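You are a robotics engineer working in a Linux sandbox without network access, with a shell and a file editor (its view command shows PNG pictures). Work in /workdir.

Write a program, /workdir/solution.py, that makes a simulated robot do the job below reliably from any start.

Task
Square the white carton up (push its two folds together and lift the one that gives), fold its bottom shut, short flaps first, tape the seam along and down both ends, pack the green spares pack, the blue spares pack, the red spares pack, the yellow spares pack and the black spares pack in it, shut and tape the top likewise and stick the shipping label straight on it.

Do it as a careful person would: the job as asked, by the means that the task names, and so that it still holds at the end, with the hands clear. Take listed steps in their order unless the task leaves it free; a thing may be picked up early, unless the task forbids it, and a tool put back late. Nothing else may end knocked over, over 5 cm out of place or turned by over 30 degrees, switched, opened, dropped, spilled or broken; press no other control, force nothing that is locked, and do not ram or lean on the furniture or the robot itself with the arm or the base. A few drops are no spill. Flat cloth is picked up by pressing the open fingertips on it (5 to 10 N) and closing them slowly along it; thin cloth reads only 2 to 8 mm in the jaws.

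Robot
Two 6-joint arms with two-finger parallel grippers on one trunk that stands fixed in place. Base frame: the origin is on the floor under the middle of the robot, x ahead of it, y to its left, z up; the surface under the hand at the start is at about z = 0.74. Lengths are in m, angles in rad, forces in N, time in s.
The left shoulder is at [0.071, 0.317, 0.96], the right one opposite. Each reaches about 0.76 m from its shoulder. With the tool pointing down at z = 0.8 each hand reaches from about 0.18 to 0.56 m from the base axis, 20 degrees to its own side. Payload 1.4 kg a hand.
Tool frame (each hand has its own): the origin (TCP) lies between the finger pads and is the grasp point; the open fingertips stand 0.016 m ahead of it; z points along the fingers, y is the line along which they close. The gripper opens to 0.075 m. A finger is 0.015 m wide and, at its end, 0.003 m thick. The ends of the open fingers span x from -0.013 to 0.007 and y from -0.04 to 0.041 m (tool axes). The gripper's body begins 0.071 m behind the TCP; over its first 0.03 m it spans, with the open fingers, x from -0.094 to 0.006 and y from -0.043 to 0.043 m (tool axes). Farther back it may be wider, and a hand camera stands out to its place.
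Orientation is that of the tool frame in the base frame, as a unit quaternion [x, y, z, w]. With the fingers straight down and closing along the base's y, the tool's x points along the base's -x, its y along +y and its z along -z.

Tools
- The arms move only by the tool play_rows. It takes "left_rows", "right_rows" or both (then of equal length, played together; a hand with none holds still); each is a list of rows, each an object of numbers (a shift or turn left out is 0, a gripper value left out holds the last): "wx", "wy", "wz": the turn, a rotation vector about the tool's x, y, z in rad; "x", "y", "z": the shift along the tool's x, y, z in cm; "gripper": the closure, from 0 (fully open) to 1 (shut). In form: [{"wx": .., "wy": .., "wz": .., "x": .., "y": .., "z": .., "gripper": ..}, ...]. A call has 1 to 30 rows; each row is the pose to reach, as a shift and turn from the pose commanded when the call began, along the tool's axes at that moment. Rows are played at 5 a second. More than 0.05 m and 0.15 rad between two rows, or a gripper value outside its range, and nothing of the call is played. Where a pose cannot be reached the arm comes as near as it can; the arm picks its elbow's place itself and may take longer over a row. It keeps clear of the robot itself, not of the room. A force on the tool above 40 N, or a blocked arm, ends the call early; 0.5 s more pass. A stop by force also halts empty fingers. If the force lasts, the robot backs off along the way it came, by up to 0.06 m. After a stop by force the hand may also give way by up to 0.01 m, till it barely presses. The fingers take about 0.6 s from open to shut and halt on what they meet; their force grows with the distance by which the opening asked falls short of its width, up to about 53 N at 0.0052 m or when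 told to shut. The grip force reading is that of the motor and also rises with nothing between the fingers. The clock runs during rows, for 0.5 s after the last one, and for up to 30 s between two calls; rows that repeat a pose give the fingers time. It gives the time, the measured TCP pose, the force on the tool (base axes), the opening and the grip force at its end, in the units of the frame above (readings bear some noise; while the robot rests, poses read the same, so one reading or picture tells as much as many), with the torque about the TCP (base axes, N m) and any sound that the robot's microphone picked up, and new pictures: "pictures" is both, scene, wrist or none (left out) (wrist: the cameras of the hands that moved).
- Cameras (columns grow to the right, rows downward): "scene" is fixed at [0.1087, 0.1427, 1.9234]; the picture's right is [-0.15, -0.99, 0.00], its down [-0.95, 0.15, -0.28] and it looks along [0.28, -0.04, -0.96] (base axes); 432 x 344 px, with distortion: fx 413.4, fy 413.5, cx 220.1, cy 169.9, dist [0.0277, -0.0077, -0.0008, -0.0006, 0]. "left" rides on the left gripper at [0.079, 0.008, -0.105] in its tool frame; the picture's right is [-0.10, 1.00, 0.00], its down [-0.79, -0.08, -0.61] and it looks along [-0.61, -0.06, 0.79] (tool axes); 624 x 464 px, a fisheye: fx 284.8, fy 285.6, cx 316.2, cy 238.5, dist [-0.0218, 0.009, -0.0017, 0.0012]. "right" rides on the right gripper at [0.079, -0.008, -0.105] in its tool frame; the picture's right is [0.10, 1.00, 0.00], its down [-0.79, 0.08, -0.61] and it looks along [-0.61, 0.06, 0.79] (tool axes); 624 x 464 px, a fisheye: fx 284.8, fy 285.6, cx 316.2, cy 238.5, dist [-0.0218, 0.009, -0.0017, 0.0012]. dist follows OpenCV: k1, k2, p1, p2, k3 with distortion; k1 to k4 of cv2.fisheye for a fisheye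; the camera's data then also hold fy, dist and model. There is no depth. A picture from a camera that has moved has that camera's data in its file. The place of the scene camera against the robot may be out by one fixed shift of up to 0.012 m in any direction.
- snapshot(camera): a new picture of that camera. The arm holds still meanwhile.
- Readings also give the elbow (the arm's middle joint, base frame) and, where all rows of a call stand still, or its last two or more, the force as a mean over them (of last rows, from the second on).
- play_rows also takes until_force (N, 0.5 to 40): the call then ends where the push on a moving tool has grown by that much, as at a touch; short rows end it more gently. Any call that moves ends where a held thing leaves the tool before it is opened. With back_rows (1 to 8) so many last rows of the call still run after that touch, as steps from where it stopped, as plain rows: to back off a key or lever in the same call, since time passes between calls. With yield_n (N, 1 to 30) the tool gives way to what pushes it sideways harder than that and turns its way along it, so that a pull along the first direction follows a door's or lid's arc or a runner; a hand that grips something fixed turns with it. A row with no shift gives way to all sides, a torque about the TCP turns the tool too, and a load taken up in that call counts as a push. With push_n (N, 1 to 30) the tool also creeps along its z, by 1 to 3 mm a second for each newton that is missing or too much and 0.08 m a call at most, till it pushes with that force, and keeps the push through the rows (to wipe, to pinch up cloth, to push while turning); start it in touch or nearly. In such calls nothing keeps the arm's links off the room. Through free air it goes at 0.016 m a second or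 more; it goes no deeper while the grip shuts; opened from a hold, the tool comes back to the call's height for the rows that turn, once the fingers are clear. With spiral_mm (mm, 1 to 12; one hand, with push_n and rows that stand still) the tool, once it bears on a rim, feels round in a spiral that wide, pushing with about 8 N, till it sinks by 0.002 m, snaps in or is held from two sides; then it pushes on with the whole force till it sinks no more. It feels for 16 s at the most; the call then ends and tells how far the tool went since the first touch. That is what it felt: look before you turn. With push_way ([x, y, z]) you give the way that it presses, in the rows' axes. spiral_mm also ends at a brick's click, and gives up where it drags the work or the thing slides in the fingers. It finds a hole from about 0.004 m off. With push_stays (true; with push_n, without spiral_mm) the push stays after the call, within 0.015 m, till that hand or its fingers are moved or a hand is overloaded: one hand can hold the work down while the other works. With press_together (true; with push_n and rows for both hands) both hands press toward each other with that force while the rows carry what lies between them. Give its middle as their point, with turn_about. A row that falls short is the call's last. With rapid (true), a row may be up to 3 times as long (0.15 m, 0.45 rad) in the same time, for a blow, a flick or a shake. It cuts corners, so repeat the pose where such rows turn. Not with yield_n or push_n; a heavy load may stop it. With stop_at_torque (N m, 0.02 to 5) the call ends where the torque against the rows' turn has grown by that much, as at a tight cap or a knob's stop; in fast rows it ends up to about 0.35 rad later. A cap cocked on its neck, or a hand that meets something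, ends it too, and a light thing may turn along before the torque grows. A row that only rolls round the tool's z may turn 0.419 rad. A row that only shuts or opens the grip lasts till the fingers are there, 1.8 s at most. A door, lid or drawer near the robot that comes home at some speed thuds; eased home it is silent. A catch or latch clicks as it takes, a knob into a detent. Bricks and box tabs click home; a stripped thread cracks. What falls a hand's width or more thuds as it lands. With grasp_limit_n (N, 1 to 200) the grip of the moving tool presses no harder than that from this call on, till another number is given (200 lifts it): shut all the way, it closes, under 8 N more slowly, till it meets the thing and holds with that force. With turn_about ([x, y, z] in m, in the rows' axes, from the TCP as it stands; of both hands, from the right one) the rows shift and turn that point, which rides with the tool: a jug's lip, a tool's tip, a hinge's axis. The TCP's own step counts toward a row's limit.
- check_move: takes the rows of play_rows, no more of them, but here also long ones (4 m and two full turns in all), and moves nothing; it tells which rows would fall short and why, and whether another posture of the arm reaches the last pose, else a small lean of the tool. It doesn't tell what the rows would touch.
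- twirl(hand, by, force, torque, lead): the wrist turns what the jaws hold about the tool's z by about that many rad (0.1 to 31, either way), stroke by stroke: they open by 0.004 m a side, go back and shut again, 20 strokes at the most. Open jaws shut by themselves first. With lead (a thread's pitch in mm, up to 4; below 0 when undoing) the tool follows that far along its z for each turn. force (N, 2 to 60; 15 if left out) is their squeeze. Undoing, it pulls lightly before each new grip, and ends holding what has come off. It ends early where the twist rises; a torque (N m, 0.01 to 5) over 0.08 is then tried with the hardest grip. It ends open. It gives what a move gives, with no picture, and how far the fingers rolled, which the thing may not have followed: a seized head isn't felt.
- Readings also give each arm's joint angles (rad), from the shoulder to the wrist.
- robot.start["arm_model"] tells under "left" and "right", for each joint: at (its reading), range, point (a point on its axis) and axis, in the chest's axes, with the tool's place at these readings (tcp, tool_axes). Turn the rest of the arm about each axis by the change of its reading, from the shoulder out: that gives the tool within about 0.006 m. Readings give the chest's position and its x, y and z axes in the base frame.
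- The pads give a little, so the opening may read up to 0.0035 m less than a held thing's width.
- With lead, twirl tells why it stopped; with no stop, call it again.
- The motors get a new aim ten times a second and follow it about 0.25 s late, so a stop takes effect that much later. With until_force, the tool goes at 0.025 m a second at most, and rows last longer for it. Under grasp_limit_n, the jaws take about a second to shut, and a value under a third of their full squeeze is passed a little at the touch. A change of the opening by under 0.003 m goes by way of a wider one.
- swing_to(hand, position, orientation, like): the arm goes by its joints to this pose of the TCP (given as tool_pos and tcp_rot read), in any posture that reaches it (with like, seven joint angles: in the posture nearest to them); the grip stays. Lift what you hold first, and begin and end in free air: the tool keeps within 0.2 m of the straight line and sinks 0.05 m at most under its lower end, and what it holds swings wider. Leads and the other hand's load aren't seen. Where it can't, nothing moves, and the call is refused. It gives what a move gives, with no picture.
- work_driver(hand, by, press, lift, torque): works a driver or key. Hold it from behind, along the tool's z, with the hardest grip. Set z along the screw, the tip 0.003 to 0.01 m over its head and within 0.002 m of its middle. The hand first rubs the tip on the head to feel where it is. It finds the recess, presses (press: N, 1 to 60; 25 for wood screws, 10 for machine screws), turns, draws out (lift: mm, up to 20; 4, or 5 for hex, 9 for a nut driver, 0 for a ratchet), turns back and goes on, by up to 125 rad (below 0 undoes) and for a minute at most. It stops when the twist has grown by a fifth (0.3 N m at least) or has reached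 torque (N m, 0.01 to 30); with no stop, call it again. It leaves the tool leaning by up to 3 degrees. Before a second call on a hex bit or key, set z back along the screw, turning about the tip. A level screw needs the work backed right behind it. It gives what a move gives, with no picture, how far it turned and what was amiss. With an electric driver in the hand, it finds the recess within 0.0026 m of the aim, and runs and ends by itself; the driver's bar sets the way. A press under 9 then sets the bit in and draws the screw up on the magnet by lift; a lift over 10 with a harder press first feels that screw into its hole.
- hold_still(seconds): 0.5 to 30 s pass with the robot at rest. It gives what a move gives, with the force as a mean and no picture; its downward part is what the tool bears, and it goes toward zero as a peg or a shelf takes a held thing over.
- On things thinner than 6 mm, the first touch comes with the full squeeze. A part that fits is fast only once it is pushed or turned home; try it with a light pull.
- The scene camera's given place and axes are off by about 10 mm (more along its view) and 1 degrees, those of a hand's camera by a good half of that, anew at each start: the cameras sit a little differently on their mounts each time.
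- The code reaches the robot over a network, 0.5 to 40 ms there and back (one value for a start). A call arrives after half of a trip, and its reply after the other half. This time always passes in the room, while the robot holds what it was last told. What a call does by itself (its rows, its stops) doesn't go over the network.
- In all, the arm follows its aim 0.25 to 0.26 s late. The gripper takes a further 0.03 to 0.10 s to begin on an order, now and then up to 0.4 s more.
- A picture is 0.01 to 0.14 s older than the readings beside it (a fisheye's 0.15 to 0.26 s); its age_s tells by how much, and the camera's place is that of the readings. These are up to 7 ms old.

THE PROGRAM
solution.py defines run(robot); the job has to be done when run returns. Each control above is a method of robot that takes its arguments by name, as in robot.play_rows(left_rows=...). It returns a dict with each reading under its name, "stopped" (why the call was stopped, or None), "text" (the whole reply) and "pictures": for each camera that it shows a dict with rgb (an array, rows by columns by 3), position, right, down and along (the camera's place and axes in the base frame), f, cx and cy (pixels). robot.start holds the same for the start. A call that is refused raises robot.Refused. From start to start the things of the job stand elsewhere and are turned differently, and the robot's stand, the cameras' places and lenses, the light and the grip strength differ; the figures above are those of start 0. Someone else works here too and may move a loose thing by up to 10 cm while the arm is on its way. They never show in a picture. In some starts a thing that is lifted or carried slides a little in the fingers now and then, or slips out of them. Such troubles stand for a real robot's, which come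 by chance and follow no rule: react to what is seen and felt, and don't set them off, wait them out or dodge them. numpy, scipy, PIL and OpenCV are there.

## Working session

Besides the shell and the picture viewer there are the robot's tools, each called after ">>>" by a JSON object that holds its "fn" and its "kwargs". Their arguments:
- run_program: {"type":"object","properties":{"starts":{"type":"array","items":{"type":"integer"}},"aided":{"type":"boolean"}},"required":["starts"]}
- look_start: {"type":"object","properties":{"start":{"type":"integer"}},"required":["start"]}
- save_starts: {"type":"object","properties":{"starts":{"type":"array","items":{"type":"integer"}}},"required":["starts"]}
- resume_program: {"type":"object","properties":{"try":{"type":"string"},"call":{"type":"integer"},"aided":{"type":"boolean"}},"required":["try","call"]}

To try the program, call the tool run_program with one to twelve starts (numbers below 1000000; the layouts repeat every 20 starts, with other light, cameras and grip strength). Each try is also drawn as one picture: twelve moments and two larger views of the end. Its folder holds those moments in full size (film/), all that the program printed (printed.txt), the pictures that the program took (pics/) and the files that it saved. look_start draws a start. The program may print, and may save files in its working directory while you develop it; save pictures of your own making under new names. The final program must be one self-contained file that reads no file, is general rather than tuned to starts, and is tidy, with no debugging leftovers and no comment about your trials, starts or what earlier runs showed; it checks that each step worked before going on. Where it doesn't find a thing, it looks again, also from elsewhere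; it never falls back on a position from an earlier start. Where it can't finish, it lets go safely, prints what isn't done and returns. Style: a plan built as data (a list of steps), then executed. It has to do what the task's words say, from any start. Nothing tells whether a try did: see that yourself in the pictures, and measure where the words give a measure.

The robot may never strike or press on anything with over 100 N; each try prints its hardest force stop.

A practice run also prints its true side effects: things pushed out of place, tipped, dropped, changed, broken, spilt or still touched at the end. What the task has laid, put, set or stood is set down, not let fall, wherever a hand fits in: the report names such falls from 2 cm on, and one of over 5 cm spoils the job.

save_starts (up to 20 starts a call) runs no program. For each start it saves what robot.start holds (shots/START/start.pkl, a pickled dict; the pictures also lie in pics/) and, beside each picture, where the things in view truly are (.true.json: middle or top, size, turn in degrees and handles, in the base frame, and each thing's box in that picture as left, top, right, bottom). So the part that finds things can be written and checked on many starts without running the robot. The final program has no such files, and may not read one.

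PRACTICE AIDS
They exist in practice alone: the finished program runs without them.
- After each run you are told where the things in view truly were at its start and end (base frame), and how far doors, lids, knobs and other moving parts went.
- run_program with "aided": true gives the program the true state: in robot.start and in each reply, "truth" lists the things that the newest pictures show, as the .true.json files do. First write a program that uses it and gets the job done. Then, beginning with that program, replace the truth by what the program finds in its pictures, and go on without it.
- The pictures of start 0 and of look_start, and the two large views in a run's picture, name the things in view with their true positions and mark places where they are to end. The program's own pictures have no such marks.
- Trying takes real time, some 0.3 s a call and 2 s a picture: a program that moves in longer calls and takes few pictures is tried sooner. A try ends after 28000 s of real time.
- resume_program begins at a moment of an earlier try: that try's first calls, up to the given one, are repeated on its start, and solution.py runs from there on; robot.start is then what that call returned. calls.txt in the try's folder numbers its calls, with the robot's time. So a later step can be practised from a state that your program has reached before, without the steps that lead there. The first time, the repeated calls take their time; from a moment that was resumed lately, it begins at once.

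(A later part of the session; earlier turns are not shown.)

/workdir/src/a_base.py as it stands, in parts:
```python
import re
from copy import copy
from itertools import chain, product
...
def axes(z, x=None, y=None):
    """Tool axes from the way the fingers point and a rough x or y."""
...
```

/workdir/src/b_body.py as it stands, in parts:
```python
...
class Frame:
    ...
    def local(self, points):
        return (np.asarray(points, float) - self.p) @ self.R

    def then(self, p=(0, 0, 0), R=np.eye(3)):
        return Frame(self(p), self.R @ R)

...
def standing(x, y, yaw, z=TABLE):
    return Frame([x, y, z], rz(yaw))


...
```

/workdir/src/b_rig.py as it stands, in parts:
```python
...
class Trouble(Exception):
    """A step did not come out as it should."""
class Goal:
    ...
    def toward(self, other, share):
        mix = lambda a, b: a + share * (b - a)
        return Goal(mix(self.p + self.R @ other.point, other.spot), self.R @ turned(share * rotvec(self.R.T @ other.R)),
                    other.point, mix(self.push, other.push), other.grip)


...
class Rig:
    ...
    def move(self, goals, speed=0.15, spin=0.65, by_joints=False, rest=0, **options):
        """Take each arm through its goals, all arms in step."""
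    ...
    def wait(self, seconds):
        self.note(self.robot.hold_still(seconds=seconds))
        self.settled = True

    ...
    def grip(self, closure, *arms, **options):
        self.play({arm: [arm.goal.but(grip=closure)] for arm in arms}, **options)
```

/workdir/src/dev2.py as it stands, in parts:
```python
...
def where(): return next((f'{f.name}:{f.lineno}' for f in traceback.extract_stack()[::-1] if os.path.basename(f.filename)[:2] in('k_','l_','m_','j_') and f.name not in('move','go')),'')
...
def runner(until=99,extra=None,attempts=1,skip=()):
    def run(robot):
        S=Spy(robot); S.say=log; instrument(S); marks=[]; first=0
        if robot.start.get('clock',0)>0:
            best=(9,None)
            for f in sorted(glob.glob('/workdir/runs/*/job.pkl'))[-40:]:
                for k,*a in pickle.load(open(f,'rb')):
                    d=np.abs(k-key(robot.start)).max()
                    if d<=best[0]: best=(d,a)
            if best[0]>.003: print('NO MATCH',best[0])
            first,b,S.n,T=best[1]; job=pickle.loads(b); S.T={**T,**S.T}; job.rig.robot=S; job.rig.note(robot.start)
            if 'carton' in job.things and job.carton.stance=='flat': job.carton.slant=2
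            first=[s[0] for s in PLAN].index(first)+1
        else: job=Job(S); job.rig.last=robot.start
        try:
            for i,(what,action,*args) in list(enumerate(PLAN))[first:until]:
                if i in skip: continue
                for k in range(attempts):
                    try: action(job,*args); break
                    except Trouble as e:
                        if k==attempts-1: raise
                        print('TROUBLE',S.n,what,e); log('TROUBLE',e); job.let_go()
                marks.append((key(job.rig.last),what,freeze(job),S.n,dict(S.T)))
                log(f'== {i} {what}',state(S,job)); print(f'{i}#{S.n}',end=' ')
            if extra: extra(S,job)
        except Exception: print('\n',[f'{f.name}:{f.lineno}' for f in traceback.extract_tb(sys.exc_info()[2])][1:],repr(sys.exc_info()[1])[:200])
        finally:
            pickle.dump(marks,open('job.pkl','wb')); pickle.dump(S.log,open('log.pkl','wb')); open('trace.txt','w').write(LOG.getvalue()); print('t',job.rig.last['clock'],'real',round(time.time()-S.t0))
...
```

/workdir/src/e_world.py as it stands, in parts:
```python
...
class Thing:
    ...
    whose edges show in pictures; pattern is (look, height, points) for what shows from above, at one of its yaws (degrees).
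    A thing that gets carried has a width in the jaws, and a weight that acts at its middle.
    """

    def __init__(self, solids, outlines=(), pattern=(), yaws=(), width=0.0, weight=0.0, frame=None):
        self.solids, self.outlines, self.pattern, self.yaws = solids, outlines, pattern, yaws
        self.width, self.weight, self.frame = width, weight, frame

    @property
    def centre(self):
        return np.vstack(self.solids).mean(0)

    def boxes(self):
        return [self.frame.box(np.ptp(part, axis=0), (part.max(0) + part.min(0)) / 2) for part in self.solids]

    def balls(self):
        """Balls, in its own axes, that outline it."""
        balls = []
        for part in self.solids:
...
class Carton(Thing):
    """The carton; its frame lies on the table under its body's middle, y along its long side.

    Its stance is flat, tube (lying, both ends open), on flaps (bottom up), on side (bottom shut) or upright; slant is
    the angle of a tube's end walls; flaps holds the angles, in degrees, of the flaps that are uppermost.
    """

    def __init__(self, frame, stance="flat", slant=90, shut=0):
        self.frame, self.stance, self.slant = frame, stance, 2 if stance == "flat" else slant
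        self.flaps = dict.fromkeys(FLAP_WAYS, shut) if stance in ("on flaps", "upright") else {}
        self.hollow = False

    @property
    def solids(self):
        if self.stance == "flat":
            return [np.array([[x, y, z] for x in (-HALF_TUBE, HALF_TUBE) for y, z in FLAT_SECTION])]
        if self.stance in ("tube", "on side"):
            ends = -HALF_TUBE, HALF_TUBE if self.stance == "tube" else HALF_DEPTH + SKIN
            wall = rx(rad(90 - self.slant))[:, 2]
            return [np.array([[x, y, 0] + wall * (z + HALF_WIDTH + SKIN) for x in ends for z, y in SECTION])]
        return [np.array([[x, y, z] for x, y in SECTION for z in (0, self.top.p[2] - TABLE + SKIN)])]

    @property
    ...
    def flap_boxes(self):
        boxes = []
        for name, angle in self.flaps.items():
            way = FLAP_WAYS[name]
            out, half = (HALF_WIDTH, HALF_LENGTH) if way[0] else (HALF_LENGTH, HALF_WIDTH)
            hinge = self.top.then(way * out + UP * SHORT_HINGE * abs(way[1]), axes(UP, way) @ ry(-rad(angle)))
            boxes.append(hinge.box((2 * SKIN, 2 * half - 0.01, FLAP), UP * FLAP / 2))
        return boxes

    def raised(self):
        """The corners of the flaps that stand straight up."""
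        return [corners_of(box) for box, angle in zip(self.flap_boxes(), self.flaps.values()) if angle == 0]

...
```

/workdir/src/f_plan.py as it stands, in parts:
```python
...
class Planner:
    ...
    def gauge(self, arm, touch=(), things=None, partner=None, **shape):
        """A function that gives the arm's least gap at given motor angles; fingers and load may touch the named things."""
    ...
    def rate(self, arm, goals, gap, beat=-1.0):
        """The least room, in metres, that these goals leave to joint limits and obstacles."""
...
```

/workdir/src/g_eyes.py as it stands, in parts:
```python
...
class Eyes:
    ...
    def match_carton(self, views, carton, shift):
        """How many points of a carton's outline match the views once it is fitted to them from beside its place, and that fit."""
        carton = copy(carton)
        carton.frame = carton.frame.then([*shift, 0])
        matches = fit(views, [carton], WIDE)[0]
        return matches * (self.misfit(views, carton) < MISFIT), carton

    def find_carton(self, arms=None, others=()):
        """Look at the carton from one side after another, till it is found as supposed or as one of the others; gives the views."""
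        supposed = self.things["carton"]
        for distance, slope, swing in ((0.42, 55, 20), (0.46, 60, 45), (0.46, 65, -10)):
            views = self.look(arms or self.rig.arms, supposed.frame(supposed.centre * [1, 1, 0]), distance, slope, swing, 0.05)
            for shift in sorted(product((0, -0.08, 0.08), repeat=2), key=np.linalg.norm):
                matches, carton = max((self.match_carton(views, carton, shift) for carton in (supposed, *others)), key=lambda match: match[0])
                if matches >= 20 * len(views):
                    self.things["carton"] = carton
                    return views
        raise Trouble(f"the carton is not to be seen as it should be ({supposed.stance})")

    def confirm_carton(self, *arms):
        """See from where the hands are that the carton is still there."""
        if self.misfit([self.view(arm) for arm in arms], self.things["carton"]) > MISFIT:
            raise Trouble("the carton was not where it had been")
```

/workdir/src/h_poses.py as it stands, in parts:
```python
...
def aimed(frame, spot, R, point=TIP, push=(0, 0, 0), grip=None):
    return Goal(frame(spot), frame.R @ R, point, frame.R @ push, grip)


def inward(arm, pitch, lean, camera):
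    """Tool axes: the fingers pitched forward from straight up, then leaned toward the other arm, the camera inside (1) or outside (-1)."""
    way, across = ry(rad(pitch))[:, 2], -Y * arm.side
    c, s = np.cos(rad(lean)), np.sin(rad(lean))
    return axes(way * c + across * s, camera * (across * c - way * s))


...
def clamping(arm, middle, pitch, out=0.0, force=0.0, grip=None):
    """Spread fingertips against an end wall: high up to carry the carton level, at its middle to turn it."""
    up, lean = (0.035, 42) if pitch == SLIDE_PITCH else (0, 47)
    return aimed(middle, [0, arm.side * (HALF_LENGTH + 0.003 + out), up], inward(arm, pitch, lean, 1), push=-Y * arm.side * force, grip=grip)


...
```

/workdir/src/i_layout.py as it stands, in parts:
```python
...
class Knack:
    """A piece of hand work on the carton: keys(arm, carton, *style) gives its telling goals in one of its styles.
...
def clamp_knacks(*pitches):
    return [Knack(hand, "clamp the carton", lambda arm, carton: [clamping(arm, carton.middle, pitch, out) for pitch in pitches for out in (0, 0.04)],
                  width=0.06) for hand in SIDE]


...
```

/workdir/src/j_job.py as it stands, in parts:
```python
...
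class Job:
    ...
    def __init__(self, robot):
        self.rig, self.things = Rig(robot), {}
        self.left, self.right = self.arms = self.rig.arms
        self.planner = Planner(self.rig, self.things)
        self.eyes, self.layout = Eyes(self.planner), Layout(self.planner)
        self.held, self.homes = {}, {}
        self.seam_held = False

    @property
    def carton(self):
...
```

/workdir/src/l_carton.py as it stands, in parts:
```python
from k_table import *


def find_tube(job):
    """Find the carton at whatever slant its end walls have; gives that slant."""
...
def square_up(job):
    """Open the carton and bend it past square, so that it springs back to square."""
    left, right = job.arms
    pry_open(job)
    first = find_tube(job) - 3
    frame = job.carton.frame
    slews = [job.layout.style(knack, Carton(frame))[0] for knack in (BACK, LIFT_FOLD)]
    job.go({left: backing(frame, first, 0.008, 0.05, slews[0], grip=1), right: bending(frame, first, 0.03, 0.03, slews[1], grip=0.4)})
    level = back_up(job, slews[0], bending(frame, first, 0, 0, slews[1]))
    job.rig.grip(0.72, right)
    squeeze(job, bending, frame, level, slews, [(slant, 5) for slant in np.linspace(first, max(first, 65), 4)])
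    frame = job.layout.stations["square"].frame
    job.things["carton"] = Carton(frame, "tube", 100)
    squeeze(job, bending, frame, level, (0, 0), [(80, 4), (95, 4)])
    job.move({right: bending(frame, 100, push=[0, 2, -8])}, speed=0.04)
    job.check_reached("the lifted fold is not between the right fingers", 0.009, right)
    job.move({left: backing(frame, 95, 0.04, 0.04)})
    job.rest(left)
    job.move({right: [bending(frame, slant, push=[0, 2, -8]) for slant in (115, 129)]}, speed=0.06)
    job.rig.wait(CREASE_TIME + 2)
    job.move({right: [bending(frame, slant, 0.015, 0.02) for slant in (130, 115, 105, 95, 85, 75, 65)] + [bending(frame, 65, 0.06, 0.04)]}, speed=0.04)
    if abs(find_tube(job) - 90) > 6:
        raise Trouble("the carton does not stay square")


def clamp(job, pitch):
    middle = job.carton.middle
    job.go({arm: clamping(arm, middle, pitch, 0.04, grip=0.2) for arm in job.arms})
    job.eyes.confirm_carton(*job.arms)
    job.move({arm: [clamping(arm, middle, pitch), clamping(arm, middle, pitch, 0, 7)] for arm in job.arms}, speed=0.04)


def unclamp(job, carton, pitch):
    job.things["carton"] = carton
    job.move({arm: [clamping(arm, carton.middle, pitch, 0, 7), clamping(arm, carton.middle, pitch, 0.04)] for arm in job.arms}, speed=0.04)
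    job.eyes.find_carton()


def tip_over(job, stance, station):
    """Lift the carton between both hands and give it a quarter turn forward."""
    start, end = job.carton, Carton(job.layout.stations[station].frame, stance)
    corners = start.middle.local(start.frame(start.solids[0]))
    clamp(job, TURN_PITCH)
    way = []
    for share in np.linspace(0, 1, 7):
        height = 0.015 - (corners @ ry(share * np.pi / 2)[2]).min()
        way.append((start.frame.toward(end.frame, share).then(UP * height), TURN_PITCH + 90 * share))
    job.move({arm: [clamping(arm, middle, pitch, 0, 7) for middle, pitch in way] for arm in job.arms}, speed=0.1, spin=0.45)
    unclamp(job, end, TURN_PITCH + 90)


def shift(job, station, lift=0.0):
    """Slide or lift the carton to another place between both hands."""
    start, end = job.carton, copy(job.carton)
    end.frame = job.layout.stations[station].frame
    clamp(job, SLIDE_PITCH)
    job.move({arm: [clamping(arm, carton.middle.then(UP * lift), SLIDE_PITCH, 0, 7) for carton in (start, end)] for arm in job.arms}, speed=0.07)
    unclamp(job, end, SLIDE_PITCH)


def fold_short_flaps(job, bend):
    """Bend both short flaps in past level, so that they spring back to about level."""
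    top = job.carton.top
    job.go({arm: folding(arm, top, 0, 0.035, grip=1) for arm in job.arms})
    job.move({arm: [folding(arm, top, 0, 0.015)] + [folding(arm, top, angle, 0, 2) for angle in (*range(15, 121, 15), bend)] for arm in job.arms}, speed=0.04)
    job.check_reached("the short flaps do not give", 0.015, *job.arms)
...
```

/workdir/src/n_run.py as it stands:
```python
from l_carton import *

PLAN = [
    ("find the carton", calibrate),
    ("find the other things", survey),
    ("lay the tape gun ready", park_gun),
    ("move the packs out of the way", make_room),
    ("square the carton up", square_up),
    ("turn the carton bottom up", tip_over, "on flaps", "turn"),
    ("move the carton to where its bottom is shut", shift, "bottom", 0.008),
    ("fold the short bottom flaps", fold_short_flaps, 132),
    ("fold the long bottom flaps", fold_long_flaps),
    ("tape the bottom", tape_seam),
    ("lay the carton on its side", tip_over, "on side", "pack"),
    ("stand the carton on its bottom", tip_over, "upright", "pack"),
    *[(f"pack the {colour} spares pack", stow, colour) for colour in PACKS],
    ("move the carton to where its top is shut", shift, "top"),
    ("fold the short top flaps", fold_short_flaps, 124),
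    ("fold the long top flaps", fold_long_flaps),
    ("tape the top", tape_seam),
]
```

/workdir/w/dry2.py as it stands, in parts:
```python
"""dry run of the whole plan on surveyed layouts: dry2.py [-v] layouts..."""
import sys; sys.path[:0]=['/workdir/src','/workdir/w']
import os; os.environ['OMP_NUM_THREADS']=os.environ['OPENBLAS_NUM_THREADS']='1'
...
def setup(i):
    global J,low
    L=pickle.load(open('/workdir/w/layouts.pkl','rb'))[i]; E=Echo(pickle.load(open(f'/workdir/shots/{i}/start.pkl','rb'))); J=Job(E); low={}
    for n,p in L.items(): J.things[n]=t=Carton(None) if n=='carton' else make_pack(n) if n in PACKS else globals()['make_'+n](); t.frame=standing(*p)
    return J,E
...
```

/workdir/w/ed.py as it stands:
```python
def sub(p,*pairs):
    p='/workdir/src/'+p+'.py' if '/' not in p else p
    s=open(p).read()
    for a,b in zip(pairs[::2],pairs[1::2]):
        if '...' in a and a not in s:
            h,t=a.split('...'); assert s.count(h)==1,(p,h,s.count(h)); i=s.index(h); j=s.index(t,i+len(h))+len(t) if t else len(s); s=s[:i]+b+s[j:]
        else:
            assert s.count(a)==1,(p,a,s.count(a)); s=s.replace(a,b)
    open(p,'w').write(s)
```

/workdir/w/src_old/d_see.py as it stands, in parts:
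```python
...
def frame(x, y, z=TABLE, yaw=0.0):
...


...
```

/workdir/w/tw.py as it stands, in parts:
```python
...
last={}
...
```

```bash
cd /workdir/w; cat > /tmp/e.py <<'EOF'
import sys; sys.path.insert(0,'/workdir/w')
from ed import sub
sub('e_world','''        return [np.array([[x, y, z] for x, y in SECTION for z in (0, self.top.p[2] - TABLE + SKIN)])]
''','''        return [np.array([self.skew[:, 0] * x + [0, y, z] for x, y in SECTION for z in (0, self.top.p[2] - TABLE + SKIN)])]

    @property
    def skew(self):
        """How the end walls of the standing carton are turned out of square."""
        return rz(rad(self.slant - 90))
''','''            hinge = self.top.then(way * out + UP * SHORT_HINGE * abs(way[1]), axes(UP, way) @ ry(-rad(angle)))
''','''            place, facing = (self.skew @ way * out, way) if way[0] else (way * out + UP * SHORT_HINGE, self.skew @ way)
            hinge = self.top.then(place, axes(UP, facing) @ ry(-rad(angle)))
''',"the angle of a tube's end walls;","the angle between its walls;",
'''    @property
    def solids(self):
        if self.stance == "flat":''','''    def but(self, **changes):
        other = deepcopy(self)
        vars(other).update(changes)
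        return other

    @property
    def solids(self):
        if self.stance == "flat":''')
sub('a_base','from copy import copy','from copy import deepcopy')
sub('g_eyes','''        carton = copy(carton)
        carton.frame = carton.frame.then([*shift, 0])
''','''        carton = carton.but(frame=carton.frame.then([*shift, 0]))
''','''                matches, carton = max((self.match_carton(views, carton, shift) for carton in (supposed, *others)), key=lambda match: match[0])
''','''                matches, carton = max((self.match_carton(views, carton, shift) for carton in (supposed, *others)),
                                      key=lambda match: match[0] * (1.3 if match[1].stance == supposed.stance else 1))
''')
sub('h_poses','def clamping(...grip=grip)','''def clamping(arm, middle, pitch, out=0.0, force=0.0, grip=None, skew=np.eye(3)):
    """Spread fingertips against an end wall: high up to carry the carton level, at its middle to turn it."""
    up, lean = (0.035, 42) if pitch == SLIDE_PITCH else (0, 47)
    wall = middle.then([0, arm.side * HALF_LENGTH, up], skew)
    return aimed(wall, Y * arm.side * (0.003 + out), inward(arm, pitch, lean, 1), push=-Y * arm.side * force, grip=grip)''')
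sub('l_carton','for slant in (115, 129)]}, speed=0.06)\n    job.rig.wait(CREASE_TIME + 2)','for slant in (115, 125)]}, speed=0.06)\n    job.rig.wait(CREASE_TIME + 1)',
'def clamp(job, pitch):...def fold_short_flaps','''def clamp(job, pitch):
    middle, skew = job.carton.middle, job.carton.skew if job.carton.flaps else np.eye(3)
    job.go({arm: clamping(arm, middle, pitch, 0.04, 0, 0.2, skew) for arm in job.arms})
    job.eyes.confirm_carton(*job.arms)
    job.move({arm: [clamping(arm, middle, pitch, 0, force, skew=skew) for force in (0, CLAMP)] for arm in job.arms}, speed=0.04)


def unclamp(job, carton, pitch):
    job.things["carton"] = carton
    job.move({arm: [clamping(arm, carton.middle, pitch, 0, CLAMP), clamping(arm, carton.middle, pitch, 0.04)] for arm in job.arms}, speed=0.04)


def locate(job, *others):
    """Find the carton as it should be or as one of the others; till its bottom is taped it may be out of square."""
    carton = job.carton
    if carton.stance == "on flaps" and len(carton.raised()) == 4:
        others += tuple(carton.but(slant=90 + skew, frame=carton.frame.then(R=rz(-rad(skew)))) for skew in (5, -5, 10, -10, 16, -16))
    return job.eyes.find_carton(others=others)


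def tip_over(job, stance, station):
    """Lift the carton between both hands and give it a quarter turn forward."""
    start, end = job.carton, Carton(job.layout.stations[station].frame, stance)
    if job.retrying:
        locate(job, end)
        start = job.carton
    if start.stance == stance:
        return
    corners = start.middle.local(start.frame(start.solids[0]))
    clamp(job, TURN_PITCH)
    way = []
    for share in np.linspace(0, 1, 7):
        height = 0.012 - (corners @ ry(share * np.pi / 2)[2]).min()
        way.append((start.frame.toward(end.frame, share).then(UP * height), TURN_PITCH + 90 * share))
    job.move({arm: [clamping(arm, middle, pitch, 0, CLAMP) for middle, pitch in way] for arm in job.arms}, speed=0.1, spin=0.45)
    unclamp(job, end, TURN_PITCH + 90)
    locate(job, start.but(frame=end.frame))
    if job.carton.stance != stance:
        raise Trouble("the carton has not turned over")


def shift(job, station, lift=0.0):
    """Slide or lift the carton to another place between both hands, which also sets it square."""
    if job.retrying:
        locate(job)
    start = job.carton
    end = start.but(frame=job.layout.stations[station].frame, slant=90)
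    clamp(job, SLIDE_PITCH)
    job.move({arm: [clamping(arm, carton.middle.then(UP * lift), SLIDE_PITCH, 0, CLAMP, skew=carton.skew) for carton in (start, end)]
              for arm in job.arms}, speed=0.07)
    unclamp(job, end, SLIDE_PITCH)
    locate(job)
    if abs(job.carton.slant - 90) > 6 or np.linalg.norm(job.carton.frame(Y * HALF_LENGTH) - end.frame(Y * HALF_LENGTH)) > 0.02:
        raise Trouble("the carton does not stand square at its place")


def fold_short_flaps''','from k_table import *\n','from k_table import *\n\nCLAMP = 7\n')
sub('j_job','self.seam_held = False\n\n','self.seam_held = self.retrying = False\n\n')
sub('dev2','''                    try: action(job,*args); break''','''                    job.retrying=k>0
                    try: action(job,*args); break''')
EOF
python /tmp/e.py; python dry2.py 0 | cut -c1-600;  cat > /workdir/solution.py <<'EOF'
import sys; sys.path.insert(0,'/workdir/src')
from dev2 import *
run=runner(attempts=2)
EOF
```

```text
0:s(0.44,0.00,0) t(0.42,0.00,0) b(0.43,-0.08,0) p(0.44,0.08,0) t(0.49,-0.10,0) 4s DONE sim 767 calls 296 cpu 11
   tape_seam:203  arms 0.005
```

>>> {"fn": "resume_program", "kwargs": {"try": "069_start33", "call": 150, "aided": true}}

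```text
start 33: the program ran to its end; ended at 303 s after 40 calls; force stops 0; side effects: none; picture: runs/072_start33/film.png
truly, at the start (base frame, m): white carton middle [0.348, 0.044, 0.742], turned -70.0 degrees; spares pack middle [0.398, 0.254, 0.76], turned 84.0 degrees; white carton inside top [0.306, 0.029, 0.828], turned -70.0 degrees; spares pack middle [0.274, 0.279, 0.756], turned -115.0 degrees; spares pack middle [0.511, 0.389, 0.753], turned 78.0 degrees; spares pack middle [0.374, 0.421, 0.755], turned 114.0 degrees; spares pack middle [0.534, 0.289, 0.752], turned 71.0 degrees; shipping label middle [0.424, -0.53, 0.815], turned -91.0 degrees; white carton front bottom flap middle [0.259, 0.012, 0.742], turned to 0.0 degrees (shut 90.0, open 0.0); white carton left bottom flap middle [0.251, 0.047, 0.749], turned to 0.0 degrees (shut 90.0, open 0.0); white carton back bottom flap middle [0.317, -0.148, 0.752], turned to 0.0 degrees (shut 90.0, open 0.0); white carton left wall middle [0.336, 0.077, 0.749], turned to 2.0 degrees (shut 90.0, open 0.0); white carton back wall middle [0.405, -0.116, 0.752], turned to 178.0 degrees (shut 90.0, open 0.0); white carton front top flap middle [0.436, 0.076, 0.742], turned to 0.0 degrees (shut 90.0, open 0.0); white carton left top flap middle [0.42, 0.108, 0.749], turned to 0.0 degrees (shut 90.0, open 0.0); white carton back top flap middle [0.494, -0.084, 0.752], turned to 0.0 degrees (shut 90.0, open 0.0)
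truly, at the end (base frame, m): white carton middle [0.322, -0.039, 0.876], turned -117.0 degrees; white carton inside top [0.4, -0.078, 0.921], turned -117.0 degrees; spares pack middle [0.274, 0.279, 0.756], turned -115.0 degrees; spares pack middle [0.528, 0.396, 0.753], turned 91.0 degrees; spares pack middle [0.374, 0.421, 0.755], turned 114.0 degrees; spares pack middle [0.534, 0.289, 0.752], turned 71.0 degrees; shipping label middle [0.424, -0.53, 0.815], turned -91.0 degrees; white carton right bottom flap middle [0.351, -0.171, 0.966], turned to 0.3 degrees (shut 90.0, open 0.0); white carton right wall middle [0.352, -0.171, 0.876], turned to 101.4 degrees (shut 90.0, open 0.0); white carton left bottom flap middle [0.461, 0.047, 0.966], turned to 0.1 degrees (shut 90.0, open 0.0); white carton left wall middle [0.461, 0.047, 0.876], turned to 101.4 degrees (shut 90.0, open 0.0); white carton right top flap middle [0.351, -0.171, 0.787], turned to -0.0 degrees (shut 90.0, open 0.0); white carton left top flap middle [0.461, 0.047, 0.787], turned to -0.0 degrees (shut 90.0, open 0.0); white carton front bottom flap middle [0.323, -0.039, 0.97], turned to 0.3 degrees (shut 90.0, open 0.0); white carton back bottom flap middle [0.49, -0.085, 0.97], turned to -0.0 degrees (shut 90.0, open 0.0); white carton back wall middle [0.49, -0.085, 0.876], turned to 78.6 degrees (shut 90.0, open 0.0)
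truly, parts that move: white carton front bottom flap turns from 90 (shut) to 0 (open) degrees: 0 at the start, 0 to 0.3 on the way, 0.3 at the end; white carton left bottom flap turns from 90 (shut) to 0 (open) degrees: 0 at the start, 0 to 0.1 on the way, 0.1 at the end; white carton back bottom flap turns from 90 (shut) to 0 (open) degrees: 0 at the start, 0 to 0 on the way, -0 at the end; white carton left wall turns from 90 (shut) to 0 (open) degrees: 2 at the start, 2 to 118.2 on the way, 101.4 at the end; white carton back wall turns from 90 (shut) to 0 (open) degrees: 178 at the start, 61.8 to 178 on the way, 78.6 at the end; white carton front top flap turns from 90 (shut) to 0 (open) degrees: 0 at the start, 0 to 1.1 on the way, 1.1 at the end; white carton left top flap turns from 90 (shut) to 0 (open) degrees: 0 at the start, 0 to 0 on the way, -0 at the end; white carton back top flap turns from 90 (shut) to 0 (open) degrees: 0 at the start, 0 to 0 on the way, 0 at the end
5#161 TROUBLE 172 move the carton to where its bottom is shut the carton does not stand square at its place

 ['shift:133'] Trouble('the carton does not stand square at its place')
t 303.3 real 42
```

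```bash
cd /workdir; python w/tw.py 072 150 200 "left wall"; grep "#161 misfit\|#172 misfit" runs/072_start33/trace.txt | tail -16
```

```text
151 255 clamp:82 L e[-5 -1 -5] F[0 0 1] w59.7 m0.16 R e[-4 0 -6] F[0 -1 3] w60.4 m0.20  | lw=94
155 258 clamp:84 L e[1 2 0] F[-1 12 3] w59.7 m0.07 R e[0 -3 -1] F[1 -12 3] w60.4 m0.09  | lw=90
156 262 tip_over:114 L e[2 -5 5] F[-4 0 0] w59.7 m0.32 R e[4 7 10] F[-4 -2 0] w60.4 m0.30  | lw=114 in=[0.426, -0.028, 0.943] -18
157 264 unclamp:89 L e[1 -1 0] F[0 -1 1] w59.7 m0.24 R e[2 0 1] F[-5 0 2] w60.4 m0.22  | lw=95 in=[0.47, -0.027, 0.921] -11
158 266 locate:97 L e[0 -2 -3] F[1 1 -1] w59.7 m0.50 R e[0 2 -1] F[1 0 -1] w60.4 m0.47  |
162 269 clamp:82 L e[1 -3 3] F[-3 -1 0] w59.7 m0.61 R e[-2 2 3] F[-3 0 0] w60.4 m0.49  |
166 272 clamp:84 L e[-1 0 -4] F[2 7 0] w59.7 m0.49 R e[-2 0 -3] F[-3 -8 0] w60.4 m0.34  | lw=104 in=[0.453, -0.038, 0.921] -20
167 274 shift:128 L e[-6 -9 8] F[3 0 -1] w59.7 m0.17 R e[-3 8 7] F[-3 2 0] w60.4 m0.68  | lw=117 in=[0.39, -0.098, 0.921] -28
168 276 unclamp:89 L e[1 0 0] F[-2 0 -1] w59.7 m0.30 R e[2 2 4] F[-4 2 0] w60.4 m0.72  | lw=101 in=[0.397, -0.076, 0.921] -23
169 277 locate:97 L e[0 0 -3] F[2 2 -1] w59.7 m0.27 R e[0 1 -3] F[2 -2 -1] w60.4 m0.49  |
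174 284 rest:31 L e[0 -2 0] F[-1 0 -2] w59.7 m0.17 R e[1 2 0] F[1 0 -1] w60.4 m0.17  |
176 290 locate:97 L e[0 -1 -1] F[0 0 2] w59.7 m0.36 R e[0 1 -1] F[1 -1 0] w60.4 m0.29  |
180 294 clamp:82 L e[-1 -1 0] F[-5 0 1] w59.7 m0.61 R e[2 1 0] F[-3 2 -1] w60.4 m0.54  |
184 297 clamp:84 L e[-3 -5 1] F[-1 1 -1] w59.7 m0.49 R e[-3 3 3] F[-1 -1 -2] w60.4 m0.32  | lw=114 in=[0.384, -0.093, 0.921] -37
185 299 shift:128 L e[-6 -9 8] F[4 0 -1] w59.7 m0.17 R e[-3 10 7] F[-3 2 0] w60.4 m0.68  | lw=118 in=[0.392, -0.099, 0.921] -32
186 301 unclamp:89 L e[-2 -2 2] F[-1 -1 -2] w59.7 m0.30 R e[1 2 3] F[-1 0 0] w60.4 m0.72  | lw=101 in=[0.4, -0.078, 0.921] -27
187 302 locate:97 L e[0 0 -3] F[3 1 -2] w59.7 m0.27 R e[0 1 -3] F[1 -2 0] w60.4 m0.49  |
   fit [105.] 2   #161 misfit 0.006 on flaps 90 [ 0.475 -0.021] -12.4
   fit [55.] 2   #161 misfit 0.197 tube 90 [ 0.44  -0.016] -7.3
   fit [135.] 2   #161 misfit 0.006 on flaps 95 [ 0.475 -0.02 ] -12.1
   fit [105.] 2   #161 misfit 0.045 on flaps 85 [ 0.455 -0.018] -2.2
   fit [99.] 2   #161 misfit 0.006 on flaps 100 [ 0.475 -0.021] -11.7
   fit [71.] 2   #161 misfit 0.068 on flaps 80 [ 0.449 -0.017] 1.1
   fit [90.] 2   #161 misfit 0.011 on flaps 106 [ 0.474 -0.015] -11.3
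   fit [35.] 2   #161 misfit 0.085 on flaps 74 [ 0.446 -0.011] 1.7
   fit [38.] 2   #172 misfit 0.174 on flaps 90 [ 0.423 -0.063] -8.8
   fit [92.] 2   #172 misfit 0.006 on flaps 95 [ 0.398 -0.057] -20.9
   fit [41.] 2   #172 misfit 0.321 on flaps 85 [ 0.433 -0.065] -4.2
   fit [144.] 2   #172 misfit 0.003 on flaps 100 [ 0.404 -0.06 ] -24.6
   fit [37.] 2   #172 misfit 0.454 on flaps 80 [ 0.444 -0.066] 0.7
   fit [107.] 2   #172 misfit 0.006 on flaps 106 [ 0.411 -0.061] -27.5
   fit [29.] 2   #172 misfit 0.448 on flaps 74 [ 0.444 -0.067] 3.3
```

```bash
cd /workdir; cat > solution.py <<'EOF'
import sys; sys.path.insert(0,'/workdir/src')
from dev2 import *
def extra(S,job):
    m=job.carton.middle
    def G(arm,lean,out=0,f=0,t=0,cam=1,**k): return aimed(m,[0,arm.side*(.125+out),0],inward(arm,130,lean,cam),push=[0,-arm.side*f,-t],**k)
    for lean in (42,47,52,57):
        job.go({a:G(a,lean,.03,grip=.2) for a in job.arms})
        job.move({a:[G(a,lean),G(a,lean,0,6)] for a in job.arms},speed=.04); print('\nlean',lean,end=': ')
        for t in (0,2,4,6,9):
            job.move({a:G(a,lean,0,6,t) for a in job.arms},rest=2)
            print(t,*['%.0f/%.0f,%.0f'%(1000*(a.where()-a.goal.spot)[2],*job.rig.last[a.hand+'_contact_force'][1:]) for a in job.arms],end=' | ')
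        job.move({a:[G(a,lean,0,6),G(a,lean),G(a,lean,.03)] for a in job.arms},speed=.04)
run=runner(5,extra)
EOF
```

```text
(no output)
```

>>> {"fn": "resume_program", "kwargs": {"try": "069_start33", "call": 150, "aided": true}}

```text
start 33: the program ran to its end; ended at 293 s after 32 calls; force stops 0; side effects: none; picture: runs/073_start33/film.png
truly, at the start (base frame, m): white carton middle [0.348, 0.044, 0.742], turned -70.0 degrees; spares pack middle [0.398, 0.254, 0.76], turned 84.0 degrees; white carton inside top [0.306, 0.029, 0.828], turned -70.0 degrees; spares pack middle [0.274, 0.279, 0.756], turned -115.0 degrees; spares pack middle [0.511, 0.389, 0.753], turned 78.0 degrees; spares pack middle [0.374, 0.421, 0.755], turned 114.0 degrees; spares pack middle [0.534, 0.289, 0.752], turned 71.0 degrees; shipping label middle [0.424, -0.53, 0.815], turned -91.0 degrees; white carton front bottom flap middle [0.259, 0.012, 0.742], turned to 0.0 degrees (shut 90.0, open 0.0); white carton left bottom flap middle [0.251, 0.047, 0.749], turned to 0.0 degrees (shut 90.0, open 0.0); white carton back bottom flap middle [0.317, -0.148, 0.752], turned to 0.0 degrees (shut 90.0, open 0.0); white carton left wall middle [0.336, 0.077, 0.749], turned to 2.0 degrees (shut 90.0, open 0.0); white carton back wall middle [0.405, -0.116, 0.752], turned to 178.0 degrees (shut 90.0, open 0.0); white carton front top flap middle [0.436, 0.076, 0.742], turned to 0.0 degrees (shut 90.0, open 0.0); white carton left top flap middle [0.42, 0.108, 0.749], turned to 0.0 degrees (shut 90.0, open 0.0); white carton back top flap middle [0.494, -0.084, 0.752], turned to 0.0 degrees (shut 90.0, open 0.0)
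truly, at the end (base frame, m): white carton middle [0.437, 0.0, 0.742], turned -89.0 degrees; spares pack middle [0.302, 0.397, 0.76], turned 121.0 degrees; spares pack middle [0.274, 0.279, 0.756], turned -115.0 degrees; spares pack middle [0.528, 0.396, 0.753], turned 91.0 degrees; spares pack middle [0.374, 0.421, 0.755], turned 114.0 degrees; spares pack middle [0.534, 0.289, 0.752], turned 71.0 degrees; shipping label middle [0.424, -0.53, 0.815], turned -91.0 degrees; white carton left wall middle [0.434, 0.121, 0.829], turned to 88.9 degrees (shut 90.0, open 0.0); white carton right wall middle [0.44, -0.123, 0.829], turned to 88.9 degrees (shut 90.0, open 0.0); white carton right bottom flap middle [0.35, -0.125, 0.828], turned to -0.0 degrees (shut 90.0, open 0.0); white carton left bottom flap middle [0.344, 0.118, 0.829], turned to 0.0 degrees (shut 90.0, open 0.0); white carton left top flap middle [0.524, 0.123, 0.829], turned to 0.0 degrees (shut 90.0, open 0.0); white carton right top flap middle [0.53, -0.121, 0.828], turned to -0.0 degrees (shut 90.0, open 0.0); white carton back wall middle [0.437, -0.003, 0.915], turned to 91.1 degrees (shut 90.0, open 0.0); white carton back bottom flap middle [0.343, -0.005, 0.915], turned to 0.0 degrees (shut 90.0, open 0.0); white carton front bottom flap middle [0.343, -0.002, 0.742], turned to 0.2 degrees (shut 90.0, open 0.0)
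truly, parts that move: white carton front bottom flap turns from 90 (shut) to 0 (open) degrees: 0 at the start, 0 to 0.3 on the way, 0.2 at the end; white carton left bottom flap turns from 90 (shut) to 0 (open) degrees: 0 at the start, 0 to 0 on the way, 0 at the end; white carton back bottom flap turns from 90 (shut) to 0 (open) degrees: 0 at the start, 0 to 0 on the way, 0 at the end; white carton left wall turns from 90 (shut) to 0 (open) degrees: 2 at the start, 2 to 93.5 on the way, 88.9 at the end; white carton back wall turns from 90 (shut) to 0 (open) degrees: 178 at the start, 86.5 to 178 on the way, 91.1 at the end; white carton front top flap turns from 90 (shut) to 0 (open) degrees: 0 at the start, 0 to 0 on the way, 0 at the end; white carton left top flap turns from 90 (shut) to 0 (open) degrees: 0 at the start, 0 to 0 on the way, 0 at the end; white carton back top flap turns from 90 (shut) to 0 (open) degrees: 0 at the start, 0 to 0 on the way, 0 at the end

lean 42: 0 -3/10,-4 -4/-10,2 | 2 -6/9,2 -6/-8,1 | 4 -11/9,3 -10/-8,2 | 6 -17/7,-1 -17/-7,0 | 9 -25/3,2 -24/-5,0 | 
lean 47: 0 -1/14,5 -1/-14,3 | 2 -2/13,7 -2/-14,7 | 4 -2/14,6 -2/-13,5 | 6 -6/11,7 -6/-8,7 | 9 -23/4,2 -16/-5,5 | 
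lean 52: 0 -1/14,4 -1/-14,2 | 2 -2/16,7 -1/-13,-0 | 4 -2/16,8 -2/-13,6 | 6 -3/16,11 -3/-15,7 | 9 -15/6,5 -14/-6,5 | 
lean 57: 0 -1/12,-1 -1/-12,-1 | 2 -2/13,4 -2/-14,6 | 4 -3/14,7 -2/-14,6 | 6 -3/15,6 -3/-14,8 | 9 -13/7,4 -14/-8,5 | t 293.1 real 28
```

```bash
cd /workdir/w; cat > /tmp/k.py <<'EOF'
import sys; sys.path[:0]=['/workdir/src','/workdir/w']
from dry2 import *
J,E=setup(0); L,R=J.arms
for x,y in ((.40,0),(.42,0),(.44,0),(.42,.04),(.44,.08)):
  for lean in (47,51,55):
    o=f'{x} {y} {lean}: '
    for p0 in (109,113,117,121):
        r=[]
        for st,p in(('tube',p0),('on flaps',p0+90),('upright',p0+90)):
            C=Carton(standing(x,y,0),st,shut=0)
            r.append(min(J.planner.rate(a,[aimed(C.middle,[0,a.side*(.128+out),0],inward(a,p,lean,1)) for out in(0,.03)],J.planner.gauge(a,['carton'],{'carton':C},(),width=.06)) for a in J.arms))
        o+=f' {p0}:'+'/'.join('%.0f'%(1000*v) for v in r)
    print(o)
for x,y in((.43,-.08),(.45,-.06),(.47,-.1)):
  for lean in (47,51,55):
    C=Carton(standing(x,y,0),'on flaps',shut=90)
    print(x,y,lean,[round(1000*min(J.planner.rate(a,[aimed(C.middle,[0,a.side*(.128+out),0],inward(a,p,lean,1)) for out in(0,.03)],J.planner.gauge(a,['carton'],{'carton':C},(),width=.06)) for a in J.arms)) for p in(109,113,117,121)])
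for st in('on flaps','upright'):
 for x,y,w in((.42,0,0),(.47,-.02,-20),(.44,.08,0),(.43,-.08,0),(.47,-.1,4),(.49,-.1,0)):
    C=Carton(standing(x,y,rad(w)),st)
    print(st,x,y,[round(1000*min(J.planner.rate(a,[aimed(C.top,[0,a.side*.122,.06+up],ry(rad(p)),(0,0,0)) for up in(0,.055)],J.planner.gauge(a,['carton'],{'carton':C},(),width=.04)) for a in J.arms)) for p in(175,165,155,145,135)])
EOF
python /tmp/k.py
```

```text
0.4 0 47:  109:-17/25/25 113:3/25/25 117:23/25/25 121:25/20/25
0.4 0 51:  109:-10/25/25 113:9/25/25 117:25/25/23 121:25/23/21
0.4 0 55:  109:-3/25/19 113:15/25/17 117:25/25/15 121:25/25/14
0.42 0 47:  109:-3/25/25 113:15/25/25 117:25/23/25 121:25/11/25
0.42 0 51:  109:3/25/25 113:21/25/25 117:25/25/23 121:25/14/21
0.42 0 55:  109:9/25/19 113:25/25/17 117:25/25/15 121:25/17/14
0.44 0 47:  109:9/25/25 113:25/25/25 117:25/14/25 121:25/1/25
0.44 0 51:  109:15/25/25 113:25/25/25 117:25/17/23 121:25/4/21
0.44 0 55:  109:21/25/19 113:25/25/17 117:25/20/15 121:25/7/14
0.42 0.04 47:  109:-8/25/25 113:9/20/25 117:25/8/25 121:25/-3/25
0.42 0.04 51:  109:-4/25/25 113:12/20/25 117:25/9/23 121:25/-2/21
0.42 0.04 55:  109:0/25/19 113:15/20/17 117:25/10/15 121:25/-1/14
0.44 0.08 47:  109:4/7/25 113:20/-5/25 117:25/-17/12 121:25/-29/-1
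0.44 0.08 51:  109:7/6/24 113:21/-6/23 117:25/-17/11 121:25/-28/-2
0.44 0.08 55:  109:10/3/19 113:23/-7/17 117:25/-17/9 121:25/-28/-3
0.43 -0.08 47 [25, 25, 25, 25]
0.43 -0.08 51 [25, 25, 25, 25]
0.43 -0.08 55 [25, 25, 25, 25]
0.45 -0.06 47 [25, 25, 25, 25]
0.45 -0.06 51 [25, 25, 25, 25]
0.45 -0.06 55 [25, 25, 25, 25]
0.47 -0.1 47 [25, 25, 25, 25]
0.47 -0.1 51 [25, 25, 25, 25]
0.47 -0.1 55 [25, 25, 25, 25]
on flaps 0.42 0 [-63, 7, 25, 25, 25]
on flaps 0.47 -0.02 [-341, -185, -27, 25, 25]
on flaps 0.44 0.08 [-218, -98, 15, 25, 25]
on flaps 0.43 -0.08 [-193, -77, 20, 25, 25]
on flaps 0.47 -0.1 [-304, -185, -62, 25, 25]
on flaps 0.49 -0.1 [-384, -249, -110, 25, 25]
upright 0.42 0 [25, 25, 25, 25, 25]
upright 0.47 -0.02 [-162, -6, 25, 25, 25]
upright 0.44 0.08 [-38, 25, 25, 25, 25]
upright 0.43 -0.08 [-10, 25, 25, 25, 25]
upright 0.47 -0.1 [-125, 2, 25, 25, 25]
upright 0.49 -0.1 [-205, -69, 25, 25, 25]
```

```bash
cd /workdir/w; cat > /tmp/e.py <<'EOF'
import sys; sys.path.insert(0,'/workdir/w')
from ed import sub
sub('h_poses','def clamping(...grip=grip)','''def clamping(arm, middle, pitch, out=0.0, force=0.0, grip=None):
    """Spread fingertips against the middle of an end wall, steeply enough for their pads to bear."""
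    return aimed(middle, Y * arm.side * (HALF_LENGTH + 0.005 + out), inward(arm, pitch, 53, 1), push=-Y * arm.side * force, grip=grip)


def hoisting(arm, carton, up=0.0, **more):
    """The fingers either side of the hand's own short flap, which stands up."""
    return aimed(carton.top.then(Y * arm.side * HALF_LENGTH, carton.skew), UP * (0.064 + up), ry(rad(143)), (0, 0, 0), **more)''',
'TURN_PITCH, SLIDE_PITCH = 113, 165','TURN_PITCH, SLIDE_PITCH = 113, 150')
sub('i_layout','FOLD = [','''HOIST = [Knack(hand, "lift the carton", lambda arm, carton: [hoisting(arm, carton, up) for up in (0, 0.055)], width=0.05) for hand in SIDE]
FOLD = [''','clamp_knacks(TURN_PITCH + 90, SLIDE_PITCH), ((0.42, 0.4, 0.44), (0, 0.04)','clamp_knacks(TURN_PITCH + 90) + HOIST, ((0.42, 0.4, 0.44), (0, 0.04)',
'clamp_knacks(SLIDE_PITCH, TURN_PITCH) + SEAL','clamp_knacks(TURN_PITCH) + HOIST + SEAL','clamp_knacks(TURN_PITCH + 90, SLIDE_PITCH) + list','clamp_knacks(TURN_PITCH + 90) + HOIST + list',
'clamp_knacks(SLIDE_PITCH) + SEAL','HOIST + SEAL')
sub('l_carton','CLAMP = 7','CLAMP = 8','def clamp(job, pitch):...speed=0.04)','''def clamp(job, pitch):
    middle = job.carton.middle
    job.go({arm: clamping(arm, middle, pitch, 0.04, grip=0.2) for arm in job.arms})
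    job.eyes.confirm_carton(*job.arms)
    job.move({arm: [clamping(arm, middle, pitch, 0, force) for force in (0, CLAMP)] for arm in job.arms}, speed=0.04)''',
'def shift(job...    locate(job)\n    if abs','''def shift(job, station):
    """Carry the open carton by its short flaps to another place, which also sets it square."""
    if job.retrying:
        locate(job)
    start = job.carton
    end = start.but(frame=job.layout.stations[station].frame, slant=90)
    job.go({arm: hoisting(arm, start, 0.055, grip=0.35) for arm in job.arms})
    job.eyes.confirm_carton(*job.arms)
    job.move({arm: hoisting(arm, start) for arm in job.arms}, speed=0.08)
    job.rig.grip(1, *job.arms)
    if min(arm.width for arm in job.arms) < 0.001:
        raise Trouble("a short flap is not between the fingers")
    job.things["carton"] = end
    job.move({arm: [hoisting(arm, carton, 0.01, push=UP) for carton in (start, end)] + [hoisting(arm, end)] for arm in job.arms}, speed=0.06)
    job.rig.grip(0.6, *job.arms)
    job.move({arm: hoisting(arm, end, 0.055) for arm in job.arms}, speed=0.1)
    locate(job)
    if abs''')
EOF
python /tmp/e.py; python dry2.py 0 | cut -c1-600;  cat > /workdir/solution.py <<'EOF'
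import sys; sys.path.insert(0,'/workdir/src')
from dev2 import *
run=runner(attempts=1)
EOF
```

```text
0:s(0.42,0.00,0) t(0.42,0.00,0) b(0.47,-0.02,10) p(0.42,0.08,0) t(0.49,-0.10,0) 5s
   FAIL move the carton to where its bottom is shut: TypeError('shift() takes 2 positional arguments but 3 were given') [] sim 209 calls 87 cpu 11
   
```

>>> {"fn": "resume_program", "kwargs": {"try": "069_start33", "call": 150, "aided": true}}

```text
start 33: the program ran to its end; ended at 267 s after 11 calls; force stops 0; side effects: none; picture: runs/074_start33/film.png
truly, at the start (base frame, m): white carton middle [0.348, 0.044, 0.742], turned -70.0 degrees; spares pack middle [0.398, 0.254, 0.76], turned 84.0 degrees; white carton inside top [0.306, 0.029, 0.828], turned -70.0 degrees; spares pack middle [0.274, 0.279, 0.756], turned -115.0 degrees; spares pack middle [0.511, 0.389, 0.753], turned 78.0 degrees; spares pack middle [0.374, 0.421, 0.755], turned 114.0 degrees; spares pack middle [0.534, 0.289, 0.752], turned 71.0 degrees; shipping label middle [0.424, -0.53, 0.815], turned -91.0 degrees; white carton front bottom flap middle [0.259, 0.012, 0.742], turned to 0.0 degrees (shut 90.0, open 0.0); white carton left bottom flap middle [0.251, 0.047, 0.749], turned to 0.0 degrees (shut 90.0, open 0.0); white carton back bottom flap middle [0.317, -0.148, 0.752], turned to 0.0 degrees (shut 90.0, open 0.0); white carton left wall middle [0.336, 0.077, 0.749], turned to 2.0 degrees (shut 90.0, open 0.0); white carton back wall middle [0.405, -0.116, 0.752], turned to 178.0 degrees (shut 90.0, open 0.0); white carton front top flap middle [0.436, 0.076, 0.742], turned to 0.0 degrees (shut 90.0, open 0.0); white carton left top flap middle [0.42, 0.108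, 0.749], turned to 0.0 degrees (shut 90.0, open 0.0); white carton back top flap middle [0.494, -0.084, 0.752], turned to 0.0 degrees (shut 90.0, open 0.0)
truly, at the end (base frame, m): white carton middle [0.331, -0.001, 0.876], turned -89.0 degrees; white carton inside top [0.418, 0.0, 0.921], turned -89.0 degrees; spares pack middle [0.274, 0.279, 0.756], turned -115.0 degrees; spares pack middle [0.528, 0.396, 0.753], turned 91.0 degrees; spares pack middle [0.374, 0.421, 0.755], turned 114.0 degrees; spares pack middle [0.534, 0.289, 0.752], turned 71.0 degrees; shipping label middle [0.424, -0.53, 0.815], turned -91.0 degrees; white carton right bottom flap middle [0.419, -0.121, 0.966], turned to -0.0 degrees (shut 90.0, open 0.0); white carton left bottom flap middle [0.417, 0.122, 0.966], turned to 0.0 degrees (shut 90.0, open 0.0); white carton left wall middle [0.417, 0.122, 0.876], turned to 90.1 degrees (shut 90.0, open 0.0); white carton right wall middle [0.419, -0.121, 0.876], turned to 90.1 degrees (shut 90.0, open 0.0); white carton left top flap middle [0.417, 0.122, 0.787], turned to 0.0 degrees (shut 90.0, open 0.0); white carton right top flap middle [0.419, -0.121, 0.787], turned to -0.0 degrees (shut 90.0, open 0.0); white carton front bottom flap middle [0.331, -0.001, 0.97], turned to 0.3 degrees (shut 90.0, open 0.0); white carton back bottom flap middle [0.505, 0.002, 0.97], turned to 0.0 degrees (shut 90.0, open 0.0); white carton back wall middle [0.505, 0.002, 0.876], turned to 89.9 degrees (shut 90.0, open 0.0)
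truly, parts that move: white carton front bottom flap turns from 90 (shut) to 0 (open) degrees: 0 at the start, 0 to 0.3 on the way, 0.3 at the end; white carton left bottom flap turns from 90 (shut) to 0 (open) degrees: 0 at the start, 0 to 0 on the way, 0 at the end; white carton back bottom flap turns from 90 (shut) to 0 (open) degrees: 0 at the start, 0 to 0 on the way, 0 at the end; white carton left wall turns from 90 (shut) to 0 (open) degrees: 2 at the start, 2 to 93.5 on the way, 90.1 at the end; white carton back wall turns from 90 (shut) to 0 (open) degrees: 178 at the start, 86.5 to 178 on the way, 89.9 at the end; white carton front top flap turns from 90 (shut) to 0 (open) degrees: 0 at the start, 0 to 0 on the way, 0 at the end; white carton left top flap turns from 90 (shut) to 0 (open) degrees: 0 at the start, 0 to 0 on the way, 0 at the end; white carton back top flap turns from 90 (shut) to 0 (open) degrees: 0 at the start, 0 to 0 on the way, 0 at the end
5#161 
 [] TypeError('shift() takes 2 positional arguments but 3 were given')
t 266.4 real 13
```

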